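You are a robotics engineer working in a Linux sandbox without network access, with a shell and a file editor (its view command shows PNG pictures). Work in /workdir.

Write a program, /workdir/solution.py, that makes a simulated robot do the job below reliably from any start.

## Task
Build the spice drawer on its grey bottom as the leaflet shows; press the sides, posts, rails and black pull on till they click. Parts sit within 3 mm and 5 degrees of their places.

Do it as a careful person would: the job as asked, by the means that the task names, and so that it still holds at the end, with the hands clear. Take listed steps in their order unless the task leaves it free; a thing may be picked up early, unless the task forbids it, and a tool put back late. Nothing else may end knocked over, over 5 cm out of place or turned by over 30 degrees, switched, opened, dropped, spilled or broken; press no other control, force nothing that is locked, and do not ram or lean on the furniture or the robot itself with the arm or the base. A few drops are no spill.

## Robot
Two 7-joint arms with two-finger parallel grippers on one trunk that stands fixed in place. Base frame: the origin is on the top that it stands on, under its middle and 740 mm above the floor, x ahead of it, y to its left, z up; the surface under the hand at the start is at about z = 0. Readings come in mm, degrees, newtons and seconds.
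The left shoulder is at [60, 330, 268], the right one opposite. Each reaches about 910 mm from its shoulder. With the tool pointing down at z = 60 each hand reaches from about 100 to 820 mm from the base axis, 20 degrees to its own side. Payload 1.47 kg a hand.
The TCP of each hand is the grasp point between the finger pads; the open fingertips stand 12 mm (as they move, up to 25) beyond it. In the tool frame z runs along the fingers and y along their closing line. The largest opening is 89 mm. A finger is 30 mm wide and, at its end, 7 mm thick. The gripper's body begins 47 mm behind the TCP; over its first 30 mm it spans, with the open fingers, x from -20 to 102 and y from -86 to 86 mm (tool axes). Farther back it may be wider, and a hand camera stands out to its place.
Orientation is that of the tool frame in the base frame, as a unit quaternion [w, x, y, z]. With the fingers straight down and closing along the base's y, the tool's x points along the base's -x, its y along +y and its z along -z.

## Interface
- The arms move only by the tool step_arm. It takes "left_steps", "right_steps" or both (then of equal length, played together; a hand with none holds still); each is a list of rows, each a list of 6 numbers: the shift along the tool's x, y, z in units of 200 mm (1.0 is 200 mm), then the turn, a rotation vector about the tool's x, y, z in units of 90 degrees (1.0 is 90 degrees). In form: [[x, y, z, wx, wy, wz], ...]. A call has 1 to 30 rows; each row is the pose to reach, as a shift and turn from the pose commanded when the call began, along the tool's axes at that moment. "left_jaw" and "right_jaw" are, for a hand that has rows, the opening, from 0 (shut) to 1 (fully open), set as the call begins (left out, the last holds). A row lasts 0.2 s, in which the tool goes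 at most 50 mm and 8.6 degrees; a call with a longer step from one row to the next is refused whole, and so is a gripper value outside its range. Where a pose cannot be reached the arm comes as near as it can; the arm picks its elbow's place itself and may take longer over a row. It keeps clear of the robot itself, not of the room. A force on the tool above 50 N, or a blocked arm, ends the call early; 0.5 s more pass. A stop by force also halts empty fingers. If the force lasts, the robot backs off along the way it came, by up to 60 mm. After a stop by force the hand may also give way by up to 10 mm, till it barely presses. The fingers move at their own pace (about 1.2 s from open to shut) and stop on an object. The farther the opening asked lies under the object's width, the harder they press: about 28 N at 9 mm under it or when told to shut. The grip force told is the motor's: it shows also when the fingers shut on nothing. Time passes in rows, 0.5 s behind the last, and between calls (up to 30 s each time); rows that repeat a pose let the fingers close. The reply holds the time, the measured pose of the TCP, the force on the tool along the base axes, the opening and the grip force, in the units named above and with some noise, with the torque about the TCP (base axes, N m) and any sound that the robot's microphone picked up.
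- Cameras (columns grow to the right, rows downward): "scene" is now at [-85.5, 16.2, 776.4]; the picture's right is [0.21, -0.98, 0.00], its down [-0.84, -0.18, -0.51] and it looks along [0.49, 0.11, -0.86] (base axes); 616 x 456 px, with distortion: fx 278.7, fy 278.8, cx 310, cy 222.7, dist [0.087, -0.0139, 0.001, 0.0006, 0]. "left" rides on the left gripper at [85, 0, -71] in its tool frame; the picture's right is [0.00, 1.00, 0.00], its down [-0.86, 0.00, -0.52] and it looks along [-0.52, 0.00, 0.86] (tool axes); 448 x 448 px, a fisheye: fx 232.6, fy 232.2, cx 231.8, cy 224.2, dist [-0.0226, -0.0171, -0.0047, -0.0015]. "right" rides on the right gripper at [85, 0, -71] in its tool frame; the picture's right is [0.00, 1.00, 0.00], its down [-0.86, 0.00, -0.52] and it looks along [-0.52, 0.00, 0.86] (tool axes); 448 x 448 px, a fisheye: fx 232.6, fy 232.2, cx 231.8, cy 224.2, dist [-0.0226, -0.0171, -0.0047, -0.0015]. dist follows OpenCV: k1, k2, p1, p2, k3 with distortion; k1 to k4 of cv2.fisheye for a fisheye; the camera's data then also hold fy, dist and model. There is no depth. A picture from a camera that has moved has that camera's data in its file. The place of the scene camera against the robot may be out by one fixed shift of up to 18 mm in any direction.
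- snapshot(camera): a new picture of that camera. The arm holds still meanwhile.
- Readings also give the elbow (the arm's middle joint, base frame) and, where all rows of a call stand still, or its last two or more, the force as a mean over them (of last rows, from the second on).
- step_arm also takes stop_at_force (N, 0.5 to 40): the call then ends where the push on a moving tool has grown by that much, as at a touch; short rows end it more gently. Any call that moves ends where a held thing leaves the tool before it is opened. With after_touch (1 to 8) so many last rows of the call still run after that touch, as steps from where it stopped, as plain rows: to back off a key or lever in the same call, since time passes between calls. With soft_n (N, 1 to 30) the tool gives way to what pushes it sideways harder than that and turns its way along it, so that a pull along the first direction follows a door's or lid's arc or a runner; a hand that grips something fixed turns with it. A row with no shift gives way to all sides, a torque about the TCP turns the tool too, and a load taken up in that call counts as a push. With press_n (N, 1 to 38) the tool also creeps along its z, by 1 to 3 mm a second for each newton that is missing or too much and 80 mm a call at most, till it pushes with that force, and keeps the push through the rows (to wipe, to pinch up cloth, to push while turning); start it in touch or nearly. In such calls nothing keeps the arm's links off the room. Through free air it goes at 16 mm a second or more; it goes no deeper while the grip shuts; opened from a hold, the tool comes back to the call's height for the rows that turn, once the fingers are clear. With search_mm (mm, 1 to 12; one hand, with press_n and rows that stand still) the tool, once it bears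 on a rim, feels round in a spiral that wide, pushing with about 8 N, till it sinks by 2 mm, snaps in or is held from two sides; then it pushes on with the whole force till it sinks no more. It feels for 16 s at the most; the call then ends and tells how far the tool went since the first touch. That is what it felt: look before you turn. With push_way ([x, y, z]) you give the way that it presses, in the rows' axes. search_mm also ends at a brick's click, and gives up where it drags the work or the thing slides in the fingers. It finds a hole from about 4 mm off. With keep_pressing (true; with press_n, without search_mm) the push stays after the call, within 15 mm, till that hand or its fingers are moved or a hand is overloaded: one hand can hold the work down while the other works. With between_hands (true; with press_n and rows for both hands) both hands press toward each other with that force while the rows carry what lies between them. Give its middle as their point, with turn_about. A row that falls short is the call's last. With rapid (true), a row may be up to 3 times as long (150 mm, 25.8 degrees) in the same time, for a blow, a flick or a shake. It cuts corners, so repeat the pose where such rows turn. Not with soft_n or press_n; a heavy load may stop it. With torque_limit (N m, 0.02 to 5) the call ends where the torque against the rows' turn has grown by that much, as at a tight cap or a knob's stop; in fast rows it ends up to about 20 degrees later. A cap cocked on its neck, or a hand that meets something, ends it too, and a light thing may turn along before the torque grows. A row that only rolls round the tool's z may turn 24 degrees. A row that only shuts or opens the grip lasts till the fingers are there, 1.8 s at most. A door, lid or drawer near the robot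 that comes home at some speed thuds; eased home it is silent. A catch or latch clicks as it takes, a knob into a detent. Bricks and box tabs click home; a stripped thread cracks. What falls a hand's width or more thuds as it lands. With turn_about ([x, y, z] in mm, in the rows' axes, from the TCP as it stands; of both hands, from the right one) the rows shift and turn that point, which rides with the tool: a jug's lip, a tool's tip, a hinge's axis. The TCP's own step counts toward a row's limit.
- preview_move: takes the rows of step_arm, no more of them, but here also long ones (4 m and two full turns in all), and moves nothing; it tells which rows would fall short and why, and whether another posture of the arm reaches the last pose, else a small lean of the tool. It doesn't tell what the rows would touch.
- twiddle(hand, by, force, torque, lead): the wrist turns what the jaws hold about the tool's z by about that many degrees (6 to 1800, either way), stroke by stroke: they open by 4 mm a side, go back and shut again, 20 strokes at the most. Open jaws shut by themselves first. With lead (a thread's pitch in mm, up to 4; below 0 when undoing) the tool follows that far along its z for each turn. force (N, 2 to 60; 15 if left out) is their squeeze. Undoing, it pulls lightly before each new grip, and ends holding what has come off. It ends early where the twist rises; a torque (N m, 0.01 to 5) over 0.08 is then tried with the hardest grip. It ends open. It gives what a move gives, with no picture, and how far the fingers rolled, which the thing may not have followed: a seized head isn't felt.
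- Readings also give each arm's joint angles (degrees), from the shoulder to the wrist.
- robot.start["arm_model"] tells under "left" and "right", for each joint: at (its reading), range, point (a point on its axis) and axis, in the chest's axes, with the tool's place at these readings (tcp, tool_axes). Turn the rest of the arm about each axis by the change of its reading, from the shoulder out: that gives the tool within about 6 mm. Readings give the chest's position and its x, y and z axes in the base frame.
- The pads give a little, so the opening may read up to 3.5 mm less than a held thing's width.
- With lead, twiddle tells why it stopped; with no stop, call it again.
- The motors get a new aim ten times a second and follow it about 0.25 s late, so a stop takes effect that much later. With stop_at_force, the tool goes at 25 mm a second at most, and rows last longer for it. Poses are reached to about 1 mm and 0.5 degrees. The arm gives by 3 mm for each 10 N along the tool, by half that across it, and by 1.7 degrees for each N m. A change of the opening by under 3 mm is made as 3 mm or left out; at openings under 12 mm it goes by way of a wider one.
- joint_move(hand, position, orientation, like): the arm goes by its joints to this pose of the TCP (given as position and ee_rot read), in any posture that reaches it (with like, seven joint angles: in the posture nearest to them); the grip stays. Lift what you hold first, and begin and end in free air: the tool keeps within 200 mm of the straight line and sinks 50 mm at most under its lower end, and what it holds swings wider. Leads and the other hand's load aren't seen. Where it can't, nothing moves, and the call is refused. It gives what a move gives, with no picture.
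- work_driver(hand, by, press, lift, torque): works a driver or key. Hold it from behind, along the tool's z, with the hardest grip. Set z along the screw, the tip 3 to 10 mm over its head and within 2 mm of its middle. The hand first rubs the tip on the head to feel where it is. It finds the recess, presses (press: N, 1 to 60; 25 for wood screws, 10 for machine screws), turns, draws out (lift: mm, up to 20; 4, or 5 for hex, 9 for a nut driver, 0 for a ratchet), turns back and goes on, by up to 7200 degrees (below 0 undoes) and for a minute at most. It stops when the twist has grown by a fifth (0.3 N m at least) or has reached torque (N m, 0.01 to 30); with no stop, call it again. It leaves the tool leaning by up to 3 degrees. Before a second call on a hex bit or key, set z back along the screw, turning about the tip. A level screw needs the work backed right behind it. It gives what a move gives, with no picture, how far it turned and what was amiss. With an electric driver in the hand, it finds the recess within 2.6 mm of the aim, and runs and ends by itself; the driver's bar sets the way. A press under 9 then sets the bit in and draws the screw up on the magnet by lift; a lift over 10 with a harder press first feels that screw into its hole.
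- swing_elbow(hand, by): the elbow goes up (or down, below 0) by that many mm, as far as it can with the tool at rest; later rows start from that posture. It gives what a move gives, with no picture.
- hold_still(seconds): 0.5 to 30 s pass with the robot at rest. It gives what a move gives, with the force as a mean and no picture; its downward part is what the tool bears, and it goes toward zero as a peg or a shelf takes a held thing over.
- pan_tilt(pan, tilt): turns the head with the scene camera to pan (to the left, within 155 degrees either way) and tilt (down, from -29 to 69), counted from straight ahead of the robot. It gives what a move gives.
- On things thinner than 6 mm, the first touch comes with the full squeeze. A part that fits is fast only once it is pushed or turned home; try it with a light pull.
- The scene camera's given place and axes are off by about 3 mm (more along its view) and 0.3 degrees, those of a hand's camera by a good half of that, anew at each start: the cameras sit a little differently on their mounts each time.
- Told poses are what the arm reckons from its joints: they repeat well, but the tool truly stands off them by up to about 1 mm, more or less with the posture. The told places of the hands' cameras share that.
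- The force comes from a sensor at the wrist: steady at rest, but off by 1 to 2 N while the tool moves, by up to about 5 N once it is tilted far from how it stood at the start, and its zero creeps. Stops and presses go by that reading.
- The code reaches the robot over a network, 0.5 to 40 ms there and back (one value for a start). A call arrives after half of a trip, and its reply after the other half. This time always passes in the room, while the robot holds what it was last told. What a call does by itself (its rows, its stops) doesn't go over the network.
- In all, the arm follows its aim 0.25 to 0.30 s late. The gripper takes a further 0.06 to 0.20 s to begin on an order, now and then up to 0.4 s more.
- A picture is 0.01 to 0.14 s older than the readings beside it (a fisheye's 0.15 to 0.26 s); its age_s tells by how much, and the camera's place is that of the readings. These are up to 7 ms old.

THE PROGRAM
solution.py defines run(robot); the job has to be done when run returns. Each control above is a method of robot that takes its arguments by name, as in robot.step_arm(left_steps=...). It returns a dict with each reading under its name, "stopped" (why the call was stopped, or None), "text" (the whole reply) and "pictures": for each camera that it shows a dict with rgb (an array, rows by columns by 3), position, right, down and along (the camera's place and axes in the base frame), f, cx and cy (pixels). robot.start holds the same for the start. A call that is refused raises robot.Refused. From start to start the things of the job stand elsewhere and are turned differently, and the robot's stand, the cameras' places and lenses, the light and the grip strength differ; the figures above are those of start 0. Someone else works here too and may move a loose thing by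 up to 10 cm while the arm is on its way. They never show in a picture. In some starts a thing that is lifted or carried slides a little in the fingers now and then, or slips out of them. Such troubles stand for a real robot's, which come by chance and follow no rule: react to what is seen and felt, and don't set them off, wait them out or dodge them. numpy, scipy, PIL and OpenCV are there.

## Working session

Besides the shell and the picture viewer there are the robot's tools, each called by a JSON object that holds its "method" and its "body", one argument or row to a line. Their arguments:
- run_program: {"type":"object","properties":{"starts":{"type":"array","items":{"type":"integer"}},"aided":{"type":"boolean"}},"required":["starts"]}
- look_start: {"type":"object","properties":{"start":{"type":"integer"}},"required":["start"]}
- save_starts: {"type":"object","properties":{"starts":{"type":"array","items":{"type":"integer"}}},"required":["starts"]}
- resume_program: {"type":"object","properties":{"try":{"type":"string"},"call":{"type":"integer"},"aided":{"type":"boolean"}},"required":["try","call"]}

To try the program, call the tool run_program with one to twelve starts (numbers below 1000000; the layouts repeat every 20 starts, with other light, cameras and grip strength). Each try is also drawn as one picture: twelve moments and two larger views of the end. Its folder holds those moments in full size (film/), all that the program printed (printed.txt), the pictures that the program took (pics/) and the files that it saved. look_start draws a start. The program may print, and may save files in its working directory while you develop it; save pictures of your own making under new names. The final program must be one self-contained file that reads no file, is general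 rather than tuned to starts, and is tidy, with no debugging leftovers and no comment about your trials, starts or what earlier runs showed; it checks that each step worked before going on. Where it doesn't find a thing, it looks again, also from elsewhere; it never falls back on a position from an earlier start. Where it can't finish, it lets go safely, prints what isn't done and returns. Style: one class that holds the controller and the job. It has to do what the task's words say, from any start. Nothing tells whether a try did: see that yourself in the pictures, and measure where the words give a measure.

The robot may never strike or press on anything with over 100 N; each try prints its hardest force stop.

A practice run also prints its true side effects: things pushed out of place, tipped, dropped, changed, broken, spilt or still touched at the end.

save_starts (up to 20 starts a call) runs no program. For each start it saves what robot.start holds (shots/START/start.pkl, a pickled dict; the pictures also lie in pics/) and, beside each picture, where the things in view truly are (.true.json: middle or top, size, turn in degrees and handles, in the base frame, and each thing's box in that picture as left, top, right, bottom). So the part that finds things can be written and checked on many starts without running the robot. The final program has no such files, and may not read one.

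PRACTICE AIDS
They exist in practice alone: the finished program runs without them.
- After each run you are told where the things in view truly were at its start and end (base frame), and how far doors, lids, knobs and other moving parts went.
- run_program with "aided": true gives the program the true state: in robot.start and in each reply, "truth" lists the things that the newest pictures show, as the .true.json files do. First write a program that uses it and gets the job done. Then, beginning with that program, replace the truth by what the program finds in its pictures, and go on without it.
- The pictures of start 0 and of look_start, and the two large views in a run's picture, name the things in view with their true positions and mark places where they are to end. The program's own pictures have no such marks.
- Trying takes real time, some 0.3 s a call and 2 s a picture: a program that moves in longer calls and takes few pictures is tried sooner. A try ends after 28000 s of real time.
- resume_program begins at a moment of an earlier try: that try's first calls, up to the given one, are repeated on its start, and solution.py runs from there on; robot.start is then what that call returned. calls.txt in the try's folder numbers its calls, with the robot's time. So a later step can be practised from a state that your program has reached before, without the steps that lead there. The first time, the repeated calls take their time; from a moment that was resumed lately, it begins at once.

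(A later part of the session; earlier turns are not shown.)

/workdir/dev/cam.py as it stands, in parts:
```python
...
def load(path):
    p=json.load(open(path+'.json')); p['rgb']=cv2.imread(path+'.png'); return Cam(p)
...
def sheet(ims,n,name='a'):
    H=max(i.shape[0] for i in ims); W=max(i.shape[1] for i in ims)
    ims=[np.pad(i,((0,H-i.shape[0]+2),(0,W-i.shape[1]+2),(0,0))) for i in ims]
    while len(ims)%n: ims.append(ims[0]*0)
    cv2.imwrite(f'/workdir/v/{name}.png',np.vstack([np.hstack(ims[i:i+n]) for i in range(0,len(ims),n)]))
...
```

```bash
cd /workdir; cut -c1-150 runs/011_start12/printed.txt | sed -n '18,260p' | grep -v 'truth rack'
```

```text
right_width: 88.8
right_finger_force: 0.0
right_joint angles: [-16.9, -36.5, -0.7, 137.2, -0.4, 79.4, -17.5]
right_elbow: [-67.0, -292.0, 534.9]
chest position: [-0.0, -0.0, 267.8]
chest axes: [[1.0, 0.0, 0.0], [0.0, 1.0, 0.0], [0.0, 0.0, 1.0]]
head pan, tilt: [23.4, 60.6]
left drawer side 33.1
   grip [-0.5 -0.3  0.2] z 83.2 [-0.2  0.4 -0. ] [-0.03, 0.01, -0.03] 14.0 [-17 -28  -1 170  -1  38 -17]
   hover [-0.5 -0.3 -0.1] z 111.6 [ 0.2  0.2 -3.9] [-0.04, -0.01, 0.0] 14.0 [-11 -32   9 167   7  46  -8]
   truth hover [ 0.5 -0.7] -0.4 -90.0 0
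   enter [ 0.  -0.2 -0.2] z 93.5 [-0.2  0.2 -3.4] [0.0, -0.03, 0.0] 14.0 
   in [0.1 0.1 0. ] z 89.2 [-0.1  0.  -3.4] [-0.01, 0.0, 0.0] 14.0 
   press [0.3 0.1 3. ] z 88.2 [-3.6 -0.1  4.4] [-0.02, 0.09, 0.01] 14.0 
   press [1.  0.  4.9] z 88.1 [-4.2  0.8  8.8] [0.04, 0.19, -0.01] 14.0 
   press [1.7 0.3 6.9] z 88.1 [-3.8 -1.  12.7] [-0.09, 0.21, 0.0] 14.0 
   heard snap 48.8
   press [2.3 0.3 8.1] z 87.3 [-5.9 -0.6 16.4] [-0.09, 0.22, -0.01] 14.0 
   truth done [0. 0.] 0.0 -90.0 0
right drawer side 52.2
   grip [-0.2 -0.3 -0.5] z 82.5 [ 0.2 -0.4  0.3] [0.07, -0.05, -0.06] 14.0 [ -8  17  64 134 -23  41  73]
   hover [-0.5 -0.2 -0.6] z 110.4 [ 0.3 -0.3 -3.5] [0.08, 0.0, 0.0] 14.0 [  4  26  59 118 -29  51  79]
   truth hover [0.5 0.2] 0.1 -90.0 1
   enter [ 0.3 -0.2 -0.3] z 92.7 [ 0.2 -0.4 -3.3] [0.05, 0.01, 0.01] 14.0 
   in [ 0.2 -0.4 -0.1] z 88.4 [ 0.3 -0.6 -3.3] [0.09, 0.03, 0.0] 14.0 
   press [0.  0.  3.1] z 87.6 [-0.8 -2.5  3.7] [-0.06, 0.09, -0.03] 14.0 
   press [0.3 0.7 5. ] z 87.5 [-0.2 -3.8  7.8] [-0.11, 0.1, -0.03] 14.0 
   press [0.5 1.3 6.9] z 87.4 [-1.4 -4.  11.7] [-0.13, 0.1, -0.07] 14.0 
   heard snap 69.7
   press [0.8 1.6 7.9] z 86.4 [-1.1 -3.1 13. ] [-0.08, 0.2, -0.04] 14.0 
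   truth done [0. 0.] 0.0 -90.0 0
back 73.2
   grip [-0.8  0.2  0.6] z 71.6 [ 0.4 -0.7  0.1] [0.06, 0.1, 0.02] 12.0 [-10 -19  54 159  27  36  20]
   hover [-0.2 -0.3  0. ] z 158.6 [ 0.1 -0.3 -1.2] [0.06, 0.01, 0.0] 12.0 [-96 -58 123  61  46  81 126]
   truth hover [-0.1  0.3] 1.0 -90.0 0
   enter [-0.4  0.  -0.2] z 140.4 [ 0.3 -0.6 -1. ] [0.07, 0.02, 0.0] 12.0 
   in [-0.1 -0.4 -0.4] z 89.2 [ 0.  -0.5 -1. ] [0.08, -0.01, 0.01] 12.0 
   press [-0.3  0.1  1.8] z 87.4 [-0.3  0.1  2.4] [-0.13, 0.04, -0.04] 12.0 
   truth done [-0.3  0. ] 0.0 -90.0 0
front 91.8
   pitch -15
   grip [-0.4 -0.2 -0.6] z 123.3 [-0.2 -0.3  0. ] [0.0, -0.38, -0.09] 17.9 [-22  -8 -36 146  15  34 -69]
   hover [-0.3  0.2  0.3] z 198.6 [ 0.1 -0.2 -4.8] [-0.01, 0.01, 0.0] 17.9 [ -8 -83  45 160  30  98  95]
   truth hover [9.3 0.8] 0.7 -90.0 0
   heard pop 105.3
   enter [-0. -0.  1.] z 181.3 [-0.5 -0.8 -2.2] [0.22, -0.04, 0.01] 17.9 
   heard snap 107.2
   in [ 0.9 -3.6 11.9] z 141.2 [-5.3  0.1 27.9] [0.16, 0.16, 0.09] 17.9 
   press [ 0.7 -3.5 11.8] z 137.1 [-5.2 -0.6 27.9] [0.13, 0.17, 0.09] 17.9 
   heard pop 109.5
   heard snap 112.2
   truth done [-17.  12.] 55.0 -92.0 30
oak div 112.2
   grip [-0.5  0.2 -0.4] z 62.6 [-0.   0.1  0. ] [0.01, -0.07, 0.01] 6.0 [ -3 -21 -28 167 -18  33 -14]
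   hover [-0.6  0.3  0.2] z 149.8 [ 0.1 -0.  -0.6] [0.0, 0.0, 0.01] 6.0 [ 21 -26  11 155   7  51  27]
   truth hover [0.9 0.2] -0.2 0.0 0
   enter [-0.2  0.4 -0.4] z 131.2 [-0.   0.1 -0.4] [0.0, 0.01, 0.0] 6.0 
   in [-0.4  0.3 -0.3] z 80.3 [-0.1  0.  -0.6] [0.0, -0.01, 0.0] 6.0 
   press [0.3 0.2 1.9] z 78.5 [-1.8  0.8  4.5] [0.04, -0.01, 0.03] 6.0 
   truth done [0.3 0.5] 0.0 0.0 0
oak div 131.2
   grip [ 0.   0.7 -0.4] z 62.6 [-0.   0.  -0.2] [0.0, -0.02, 0.0] 6.0 [ -1 -18 -37 163 -20  32 -20]
   hover [-0.3 -0.1 -0.1] z 149.5 [ 0.1  0.1 -0.6] [-0.01, 0.01, 0.0] 6.0 [ 20 -32   3 160   2  52  21]
   truth hover [0.6 1.1] 0.1 0.0 0
   enter [ 0.3 -0.2  0.1] z 131.7 [-0.1  0.1 -0.5] [-0.03, -0.01, 0.0] 6.0 
   in [ 0.   0.4 -0.3] z 80.3 [ 0.2  0.  -0.5] [-0.06, 0.02, -0.04] 6.0 
   press [-0.1  0.4  2. ] z 78.6 [-2.   0.7  5. ] [0.0, 0.04, -0.01] 6.0 
   truth done [0.3 1. ] 0.0 0.0 0
oak div 148.9
   grip [-0.1  0.7  0. ] z 63.0 [-0.1  0.  -0. ] [-0.03, -0.06, 0.0] 6.0 [  4 -14 -47 159 -19  32 -26]
   hover [-0.6 -0.1  0.1] z 150.1 [ 0.   0.1 -0.6] [0.0, -0.02, 0.0] 6.0 [ 17 -37  -6 162  -5  54  15]
   truth hover [0.9 0.6] -0.1 0.0 0
   enter [-0.1  0.2 -0.5] z 131.5 [ 0.1  0.1 -0.5] [-0.01, 0.01, 0.01] 6.0 
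   in [ 0.1  0.1 -0.5] z 80.5 [-0.1  0.2 -0.6] [-0.03, -0.01, 0.01] 6.0 
   press [ 0.1 -0.2  2.1] z 79.1 [-2.2  0.6  5.1] [0.0, 0.04, 0.01] 6.0 
   truth done [0.3 0.5] 0.0 0.0 0
walnut 166.6
   grip [ 0.1 -0.2 -0.6] z 62.4 [ 0.2 -0.6  0. ] [0.1, 0.01, 0.0] 6.0 [-14  17  62 138 -25  37  68]
   hover [ 0.1  0.2 -0.3] z 149.1 [ 0.3 -0.2 -0.5] [0.01, 0.05, 0.0] 6.0 [-78 -50 116  85  46  74 123]
   truth hover [-0.8 -0.2] 0.3 -90.0 0
   enter [ 0.3 -0.4 -0.3] z 131.1 [ 0.2 -0.4 -0.2] [0.07, 0.02, 0.0] 6.0 
   heard pop, pop 181.0
   in [-0.6  0.  -0.3] z 80.1 [-1.1  0.3 -0.9] [0.07, 0.0, -0.04] 6.0 
   heard snap 182.3
   press [-0.4  0.3  1.7] z 78.1 [-3.7 -1.3  3. ] [-0.01, 0.06, -0.08] 6.0 
   truth done [-0.7  0. ] 0.0 -90.0 0
walnut 185.8
   grip [-0.1 -0.2 -0.5] z 62.5 [ 0.3 -0.4  0. ] [0.06, 0.04, 0.0] 6.0 [-26   8  70 145 -14  33  56]
   hover [-0.3 -0.1  0.3] z 149.8 [ 0.3 -0.3 -0.3] [0.06, 0.06, 0.01] 6.0 [-68 -47 113  93  45  72 126]
   truth hover [-0.4  0.1] -0.3 -90.0 0
   enter [-0.4 -0.2 -0.3] z 131.2 [ 0.5  0.2 -0.4] [0.04, 0.06, 0.0] 6.0 
   in [ 0.2  1.9 18. ] z 98.5 [-10.   -9.8  31.6] [-0.31, 0.17, 0.01] 6.0 
   press [ 0.   3.4 15.5] z 92.0 [-9.  -7.  28.5] [-0.12, 0.08, 0.13] 6.0 
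   heard pop 202.7
   heard snap 203.8
   truth done [-1.7  0. ] 0.0 -90.0 0
walnut 205.4
   grip [-0.4 -0.2 -0.3] z 62.7 [ 0.3 -0.2  0.1] [0.05, 0.02, 0.0] 6.0 [-19  -4  61 151   6  31  37]
   hover [-0.1 -0.5  0. ] z 149.7 [ 0.2 -0.2 -0.4] [0.04, 0.01, 0.0] 6.0 [-58 -44 111  99  44  69 131]
   truth hover [-0.6 -0.5] 0.0 -90.0 0
   heard pop 218.6
   enter [ 0.1 -0.5 -0.5] z 131.2 [ 0.2  0.  -0.2] [0.08, 0.04, -0.01] 6.0 
   heard snap 220.5
   in [ 0.8  2.6 14.1] z 94.8 [-5.4 -5.5 25. ] [-0.11, 0.06, 0.01] 6.0 
   press [ 1.3  3.1 15.7] z 92.4 [-6.  -6.8 28.3] [-0.06, 0.13, 0.04] 6.0 
   heard pop 222.6
   truth done [-1.7  0. ] 21.0 -90.0 19
post 225.3
   pitch 15
   grip [-0.2 -0.1 -0.2] z 62.7 [-0.   0.3 -0.3] [-0.04, 0.01, 0.02] 10.0 [  8  20 -42 127   6  51 -39]
   hover [-0.1  0.1  0.3] z 146.0 [ 0.3  0.2 -1. ] [-0.05, -0.01, 0.03] 10.0 [ 17 -46 -20 165 -14  76  10]
   truth hover [ 1.1 -0.1] -0.3 -90.0 0
   enter [ 0.1  0.4 -0.1] z 127.6 [-0.   1.1 -0.1] [0.0, 0.01, 0.03] 10.0 
   in [ 0.5  0.5 -0.6] z 124.1 [-0.2  0.8 -0.4] [-0.02, -0.03, 0.03] 10.0 
   press [0.6 0.5 3. ] z 123.7 [-2.1  1.3  7.6] [0.02, 0.08, 0.02] 10.0 
   heard snap 240.5
   press [0.6 0.4 4.2] z 122.9 [-4.9  1.7 12. ] [0.02, 0.08, 0.02] 10.0 
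   truth done [1. 0.] 0.0 -90.0 0
post 244.0
   grip [-0.5  0.2 -0.5] z 58.5 [-0.2  0.1 -0.4] [-0.04, -0.03, 0.01] 10.0 [ 12  20 -46 130  23  38 -51]
   hover [-0.5  0.5 -0.4] z 141.1 [ 0.2  0.1 -0.9] [-0.01, -0.03, 0.02] 10.0 [ 30 -19 -32 149 -14  48   8]
   truth hover [0.5 0.5] 0.4 -90.0 0
   enter [-0.1  0.2 -0.2] z 123.3 [ 0.3  0.2 -0.3] [0.0, -0.06, 0.02] 10.0 
   in [0.  0.3 0. ] z 120.5 [0.5 0.  0. ] [-0.02, -0.02, 0.02] 10.0 
   heard snap 257.1
   press [ 0.2 -0.1  2.3] z 118.8 [-2.4 -0.6  5. ] [-0.02, 0.03, 0.02] 10.0 
   truth done [1. 0.] 0.0 -90.0 0
post 260.5
   grip [-0.2  0.1 -0.1] z 58.9 [ 0.2 -0.2  0. ] [0.03, 0.04, 0.0] 10.0 [  1  -8  26 157   7  30  21]
   hover [-0.2 -0.1  0.2] z 142.1 [ 0.4  0.1 -0.5] [0.04, 0.03, 0.0] 10.0 [ 15   8  54 126  -9  50  74]
   truth hover [0.2 0.1] -0.2 -90.0 0
   enter [ 0.4 -0.1 -0.3] z 123.6 [ 0.6 -0.6  3.1] [0.04, 0.02, 0.01] 10.0 
   spiral 1 [ 0.1  0.1 -0.5] z 123.4 [ 1.  -0.4 -0. ] [0.02, 0.0, 0.0] 10.0 
   in [0.  0.2 0.4] z 121.3 [ 0.9 -0.5  0. ] [0.08, 0.02, 0.0] 10.0 
   press [0.3 0.6 3. ] z 119.9 [-0.2 -2.7  6.8] [-0.03, 0.05, 0.0] 10.0 
   heard snap 277.7
   press [0.8 0.9 4.1] z 119.0 [ 0.  -3.4  9.5] [-0.02, 0.09, 0.0] 10.0 
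   truth done [1. 0.] 0.0 -90.0 0
post 281.1
   grip [-0.3 -0.1 -0.4] z 58.6 [ 0.  -0.3  0.2] [0.04, 0.0, 0.0] 10.0 [ -4   2  26 148  -1  31  24]
   hover [-0.4  0.3 -0.2] z 141.4 [ 0.3 -0.  -0.4] [0.01, 0.01, 0.01] 10.0 [ 17  25  39 105 -19  56  63]
   truth hover [ 0.4 -0.3] 0.2 -90.0 0
   enter [ 0.2  0.  -0.2] z 123.4 [0.  0.  0.2] [0.04, 0.0, 0.01] 10.0 
   in [ 0.7  0.  -0.6] z 120.0 [ 0.1 -0.3 -0.1] [0.04, 0.01, 0.0] 10.0 
   press [0.8 0.4 3.2] z 119.8 [ 0.1 -1.   4.6] [0.02, 0.01, 0.0] 10.0 
   press [0.7 0.9 5.4] z 120.0 [-1.1 -1.3  8. ] [0.01, 0.07, 0.0] 10.0 
   press [1.  1.3 7.3] z 119.9 [-0.6 -1.8 10.9] [-0.01, 0.03, 0.0] 10.0 
   press [1.3 1.8 9.2] z 119.8 [-1.8 -3.4 14.6] [-0.08, 0.08, 0.0] 10.0 
   heard snap 299.8
   press [1.8 1.9 9.9] z 118.5 [-1.2 -2.5 15.8] [-0.06, 0.07, 0.01] 10.0 
   truth done [1. 0.] 0.0 -90.0 0
rail 303.3
   pitch 8
   grip [-0.1 -0.4 -0.3] z 51.8 [-0.  -0.4  0.4] [0.03, 0.34, 0.06] 12.0 [  6 -26  23 172  20  41  10]
   hover [ 0.  -0.1 -0.3] z 158.5 [ 0.2 -0.  -1.4] [0.07, 0.0, -0.01] 12.0 [ 13  18  46 112  -7  60  62]
   truth hover [0.  0.1] 0.3 -90.0 0
   enter [0.6 0.4 0.4] z 141.2 [1.4 1.  0. ] [0.06, 0.0, -0.01] 12.0 
   in [0.6 0.4 1.1] z 139.9 [2.4 1.2 1.1] [0.06, -0.02, -0.01] 12.0 
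   press [0.3 0.5 2.3] z 137.1 [2.  0.2 3.5] [0.03, -0.03, -0.01] 12.0 
   press [0.3 0.7 4.2] z 137.0 [ 0.5 -0.1  7.4] [0.04, 0.01, -0.02] 12.0 
   press [0.4 1.3 6.2] z 137.0 [-0.4 -1.4 11.4] [0.01, 0.02, -0.06] 12.0 
   heard snap 321.0
   press [1.2 1.4 7.3] z 136.1 [-0.8 -3.5 14.5] [-0.05, 0.13, -0.03] 12.0 
   tips [-0.1  0.2  0.1] z 152.6 [ 0.  -0.3 -0.1] [0.03, 0.0, 0.0] 0.0 
   press [0.  0.3 1. ] z 148.5 [ 0.1 -1.1  2.1] [0.07, 0.05, 0.0] 0.0 
   press [0.1 0.6 3. ] z 148.5 [-1.2 -1.7  6.8] [0.03, 0.06, -0.02] 0.0 
   press [0.4 1.  4.9] z 148.4 [-0.5 -2.8 10.6] [0.0, 0.11, 0.02] 0.0 
   press [0.6 1.6 6.9] z 148.4 [-1.5 -5.1 15.3] [-0.06, 0.13, 0.01] 0.0 
   press [0.8 2.4 8.9] z 148.4 [-1.1 -4.2 18.2] [-0.04, 0.2, 0.01] 0.0 
   press [ 1.1  3.  10.9] z 148.4 [-2.3 -4.4 22. ] [-0.09, 0.21, -0.02] 0.0 
   press [ 1.4  3.7 12.9] z 148.4 [-1.6 -5.3 25.8] [-0.12, 0.24, 0.0] 0.0 
   press [ 1.7  4.5 14.9] z 148.4 [-1.3 -4.3 28.7] [-0.11, 0.27, -0.01] 0.0 
   press [ 2.   5.2 16.9] z 148.4 [-2.  -6.5 33.4] [-0.15, 0.3, -0.01] 0.0 
   tips [ 0.2 -0.7  0.2] z 152.7 [ 0.2 -0.2 -0.1] [0.04, 0.0, 0.0] 0.0 
   press [ 0.2 -0.2  1. ] z 148.5 [-0.5 -1.4  2.9] [0.05, 0.05, 0.02] 0.0 
   press [0.5 0.2 3. ] z 148.5 [-1.6 -3.   6.3] [0.03, 0.1, 0.02] 0.0 
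   press [0.8 0.7 4.9] z 148.4 [-1.  -3.4  9.2] [-0.02, 0.15, 0.05] 0.0 
   press [1.1 1.2 6.9] z 148.4 [-0.5 -2.4 11.4] [-0.01, 0.2, 0.04] 0.0 
   press [1.4 1.7 8.9] z 148.4 [-1.4 -3.8 15. ] [-0.04, 0.26, 0.05] 0.0 
   press [ 1.7  2.2 10.9] z 148.4 [-0.9 -2.8 17.2] [-0.02, 0.29, 0.05] 0.0 
   press [ 2.   2.8 12.9] z 148.4 [-1.8 -4.2 20.9] [-0.07, 0.33, 0.05] 0.0 
   press [ 2.4  3.4 14.9] z 148.4 [-1.3 -4.5 23.7] [-0.07, 0.39, 0.07] 0.0 
   press [ 2.8  4.1 16.9] z 148.4 [-2.2 -4.4 26.8] [-0.1, 0.43, 0.04] 0.0 
   truth done [1. 0.] -1.0 -90.0 0
rail 356.8
   grip [-0.2 -0.2  0.1] z 50.1 [-0.2  0.  -0.5] [0.0, -0.03, 0.01] 12.0 [ 19 -23 -78 157 -42  36 -22]
   hover [-0.8 -0.2 -0.1] z 157.0 [ 0.3 -0.  -1.9] [0.01, -0.02, 0.01] 12.0 [ 18 -41 -21 162 -16  58  10]
   truth hover [0.8 0.2] 0.1 -90.0 0
   enter [ 0.3  0.3 -0.2] z 138.9 [ 0.7  1.4 -0.5] [0.04, 0.03, -0.04] 12.0 
   in [ 0.3  0.4 -0.3] z 136.8 [ 0.8  0.4 -0.9] [0.01, 0.0, -0.03] 12.0 
   press [0.6 0.3 2.3] z 135.4 [-0.8  0.7  3.8] [0.03, 0.01, -0.05] 12.0 
   press [1.  0.2 4.3] z 135.4 [-2.9  0.9  8.4] [0.05, 0.07, -0.06] 12.0 
   press [1.6 0.4 6.2] z 135.3 [-2.2 -0.8 11.6] [-0.01, 0.08, -0.02] 12.0 
   press [2.2 0.5 8.1] z 135.2 [-4.9 -1.3 16.6] [0.0, 0.14, -0.02] 12.0 
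   press [ 3.   0.6 10.1] z 135.2 [-5.1 -0.3 20.3] [0.0, 0.18, -0.02] 12.0 
   tips [-0.3  0.5  0. ] z 152.5 [ 0.1 -0.  -0.6] [0.0, 0.0, 0.01] 0.0 
   press [0.1 0.1 1.4] z 148.9 [-1.2 -0.   2.3] [-0.01, 0.06, 0.01] 0.0 
   press [0.7 0.  3.3] z 148.8 [-3.   0.2  6.5] [0.01, 0.18, 0.0] 0.0 
   press [1.3 0.  5.3] z 148.8 [-3.3  1.1 10.3] [0.02, 0.24, -0.01] 0.0 
   press [ 1.9 -0.   7.3] z 148.8 [-4.3 -0.6 14.2] [-0.02, 0.34, 0.02] 0.0 
   press [2.7 0.1 9.3] z 148.8 [-4.3  0.1 17.7] [0.0, 0.36, 0.0] 0.0 
   press [ 3.5 -0.  11.3] z 148.8 [-4.4  1.  21.3] [0.04, 0.44, -0.01] 0.0 
   press [ 4.1 -0.  13.3] z 148.8 [-3.6  0.1 24.4] [-0.01, 0.48, 0.01] 0.0 
   press [ 4.9 -0.  15.3] z 148.8 [-5.3  0.1 28.6] [-0.01, 0.55, 0.0] 0.0 
   press [ 5.7 -0.1 17.3] z 148.8 [-5.5  0.9 32.2] [0.02, 0.62, -0.01] 0.0 
   truth done [1. 0.] 1.0 -90.0 0
pull 396.9
   pitch 8
   grip [0.1 0.3 0.1] z 50.5 [ 0.1 -0.1  0. ] [0.03, 0.09, 0.03] 37.6 [  6 -26  37 170  31  42  14]
   hover [ 0.6 -0.2 -0.2] z 164.0 [ 0.3 -0.1 -1. ] [0.06, 0.06, 0.01] 37.6 [-41 -43 104 106  51  63 135]
   enter [1.1 0.  4.7] z 150.9 [-0.2 -4.   8.2] [0.26, 0.22, 0.28] 37.6 
   spiral 1 [1.  0.  4.7] z 150.9 [ 0.3 -3.4  6.9] [0.24, 0.19, 0.28] 37.6 
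   spiral 2 [0.9 0.2 4.6] z 150.8 [ 0.2 -3.4  7.1] [0.27, 0.13, 0.14] 37.6 
   heard snap 419.5
   spiral 3 [0.8 0.1 4.1] z 150.3 [ 0.  -4.1  6.9] [0.33, 0.07, 0.18] 37.6 
FAILED
```

View /workdir/runs/011_start12/film.png

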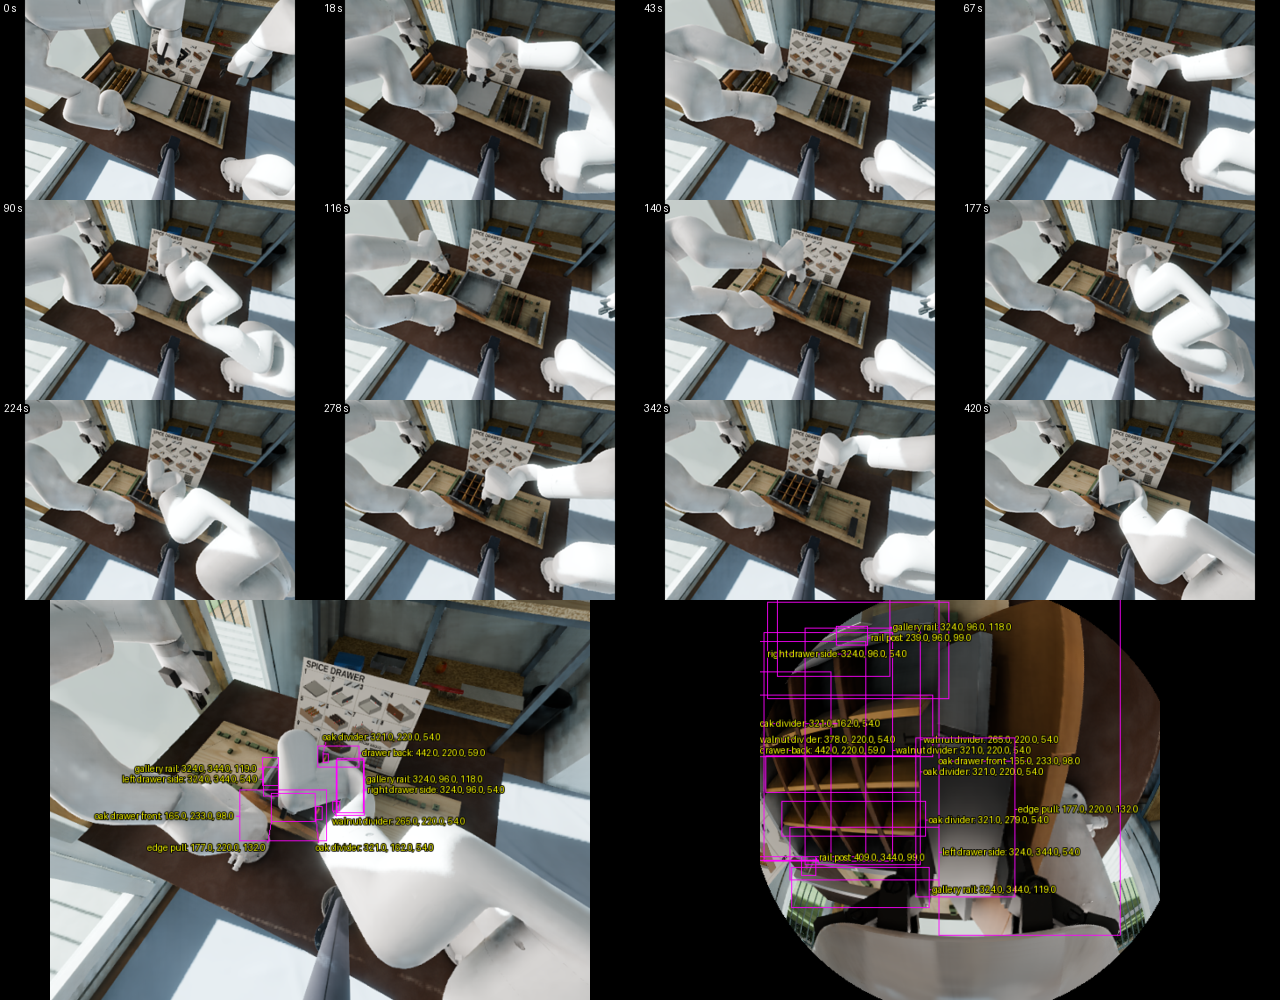

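```bash
cd /workdir/dev; ls ../runs/011_start12; cat > data.py <<'EOF'
import json, glob, cv2, numpy as np
def shots(d):
    d='/workdir/runs/'+d
    L=json.load(open(d+'/log.json'))
    fs=sorted(f for f in glob.glob(d+'/pics/*.png') if not f.split('/')[-1].startswith('000'))
    assert len(fs)==len(L),(len(fs),len(L))
    for e,f in zip(L,fs):
        e['file']=f; e['cam']['rgb']=cv2.imread(f)[...,::-1].copy()
    return L
EOF
python3 -c "
from data import *
from cam import sheet
L=shots('011_start12')
print([(i,e['tag'],e['part']) for i,e in enumerate(L)])
print({k:v for k,v in L[1]['cam'].items() if k!='rgb'})
sheet([L[i]['cam']['rgb'][...,::-1] for i in (1,2,3,4,9,10,15,16,18,19,21,22)],4,'a')
sheet([L[i]['cam']['rgb'][...,::-1] for i in (30,31,39,40,42,43,45,51,52,54,57,58)],4,'b')
"
```

```text
calls.txt
film
film.png
log.json
pics
printed.txt
solution.py
[(0, 'kit', -1), (1, 'cal', -1), (2, 'cal', -1), (3, 'cal', -1), (4, 'cal', -1), (5, 'cal', -1), (6, 'cal', -1), (7, 'cal', -1), (8, 'cal', -1), (9, 'rack', 0), (10, 'hover', 0), (11, 'done', 0), (12, 'rack', 1), (13, 'hover', 1), (14, 'done', 1), (15, 'rack', 2), (16, 'hover', 2), (17, 'done', 2), (18, 'rack', 3), (19, 'hover', 3), (20, 'done', 3), (21, 'rack', 4), (22, 'hover', 4), (23, 'done', 4), (24, 'rack', 5), (25, 'hover', 5), (26, 'done', 5), (27, 'rack', 6), (28, 'hover', 6), (29, 'done', 6), (30, 'rack', 7), (31, 'hover', 7), (32, 'done', 7), (33, 'rack', 8), (34, 'hover', 8), (35, 'done', 8), (36, 'rack', 9), (37, 'hover', 9), (38, 'done', 9), (39, 'rack', 10), (40, 'hover', 10), (41, 'done', 10), (42, 'rack', 11), (43, 'hover', 11), (44, 'done', 11), (45, 'rack', 12), (46, 'hover', 12), (47, 'done', 12), (48, 'rack', 13), (49, 'hover', 13), (50, 'done', 13), (51, 'rack', 14), (52, 'hover', 14), (53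, 'done', 14), (54, 'rack', 15), (55, 'hover', 15), (56, 'done', 15), (57, 'rack', 16), (58, 'hover', 16), (59, 'failed', 16)]
{'position': [408.8, 219.9, 301.0], 'right': [0.0012, -1.0, -0.0014], 'down': [-0.8543, -0.0017, 0.5198], 'along': [-0.5198, 0.0005, -0.8543], 'f': 232.6, 'cx': 231.8, 'cy': 224.2, 'fy': 232.2, 'dist': [-0.0226, -0.0171, -0.0047, -0.0015], 'model': 'fisheye', 'age_s': 0.236}
```

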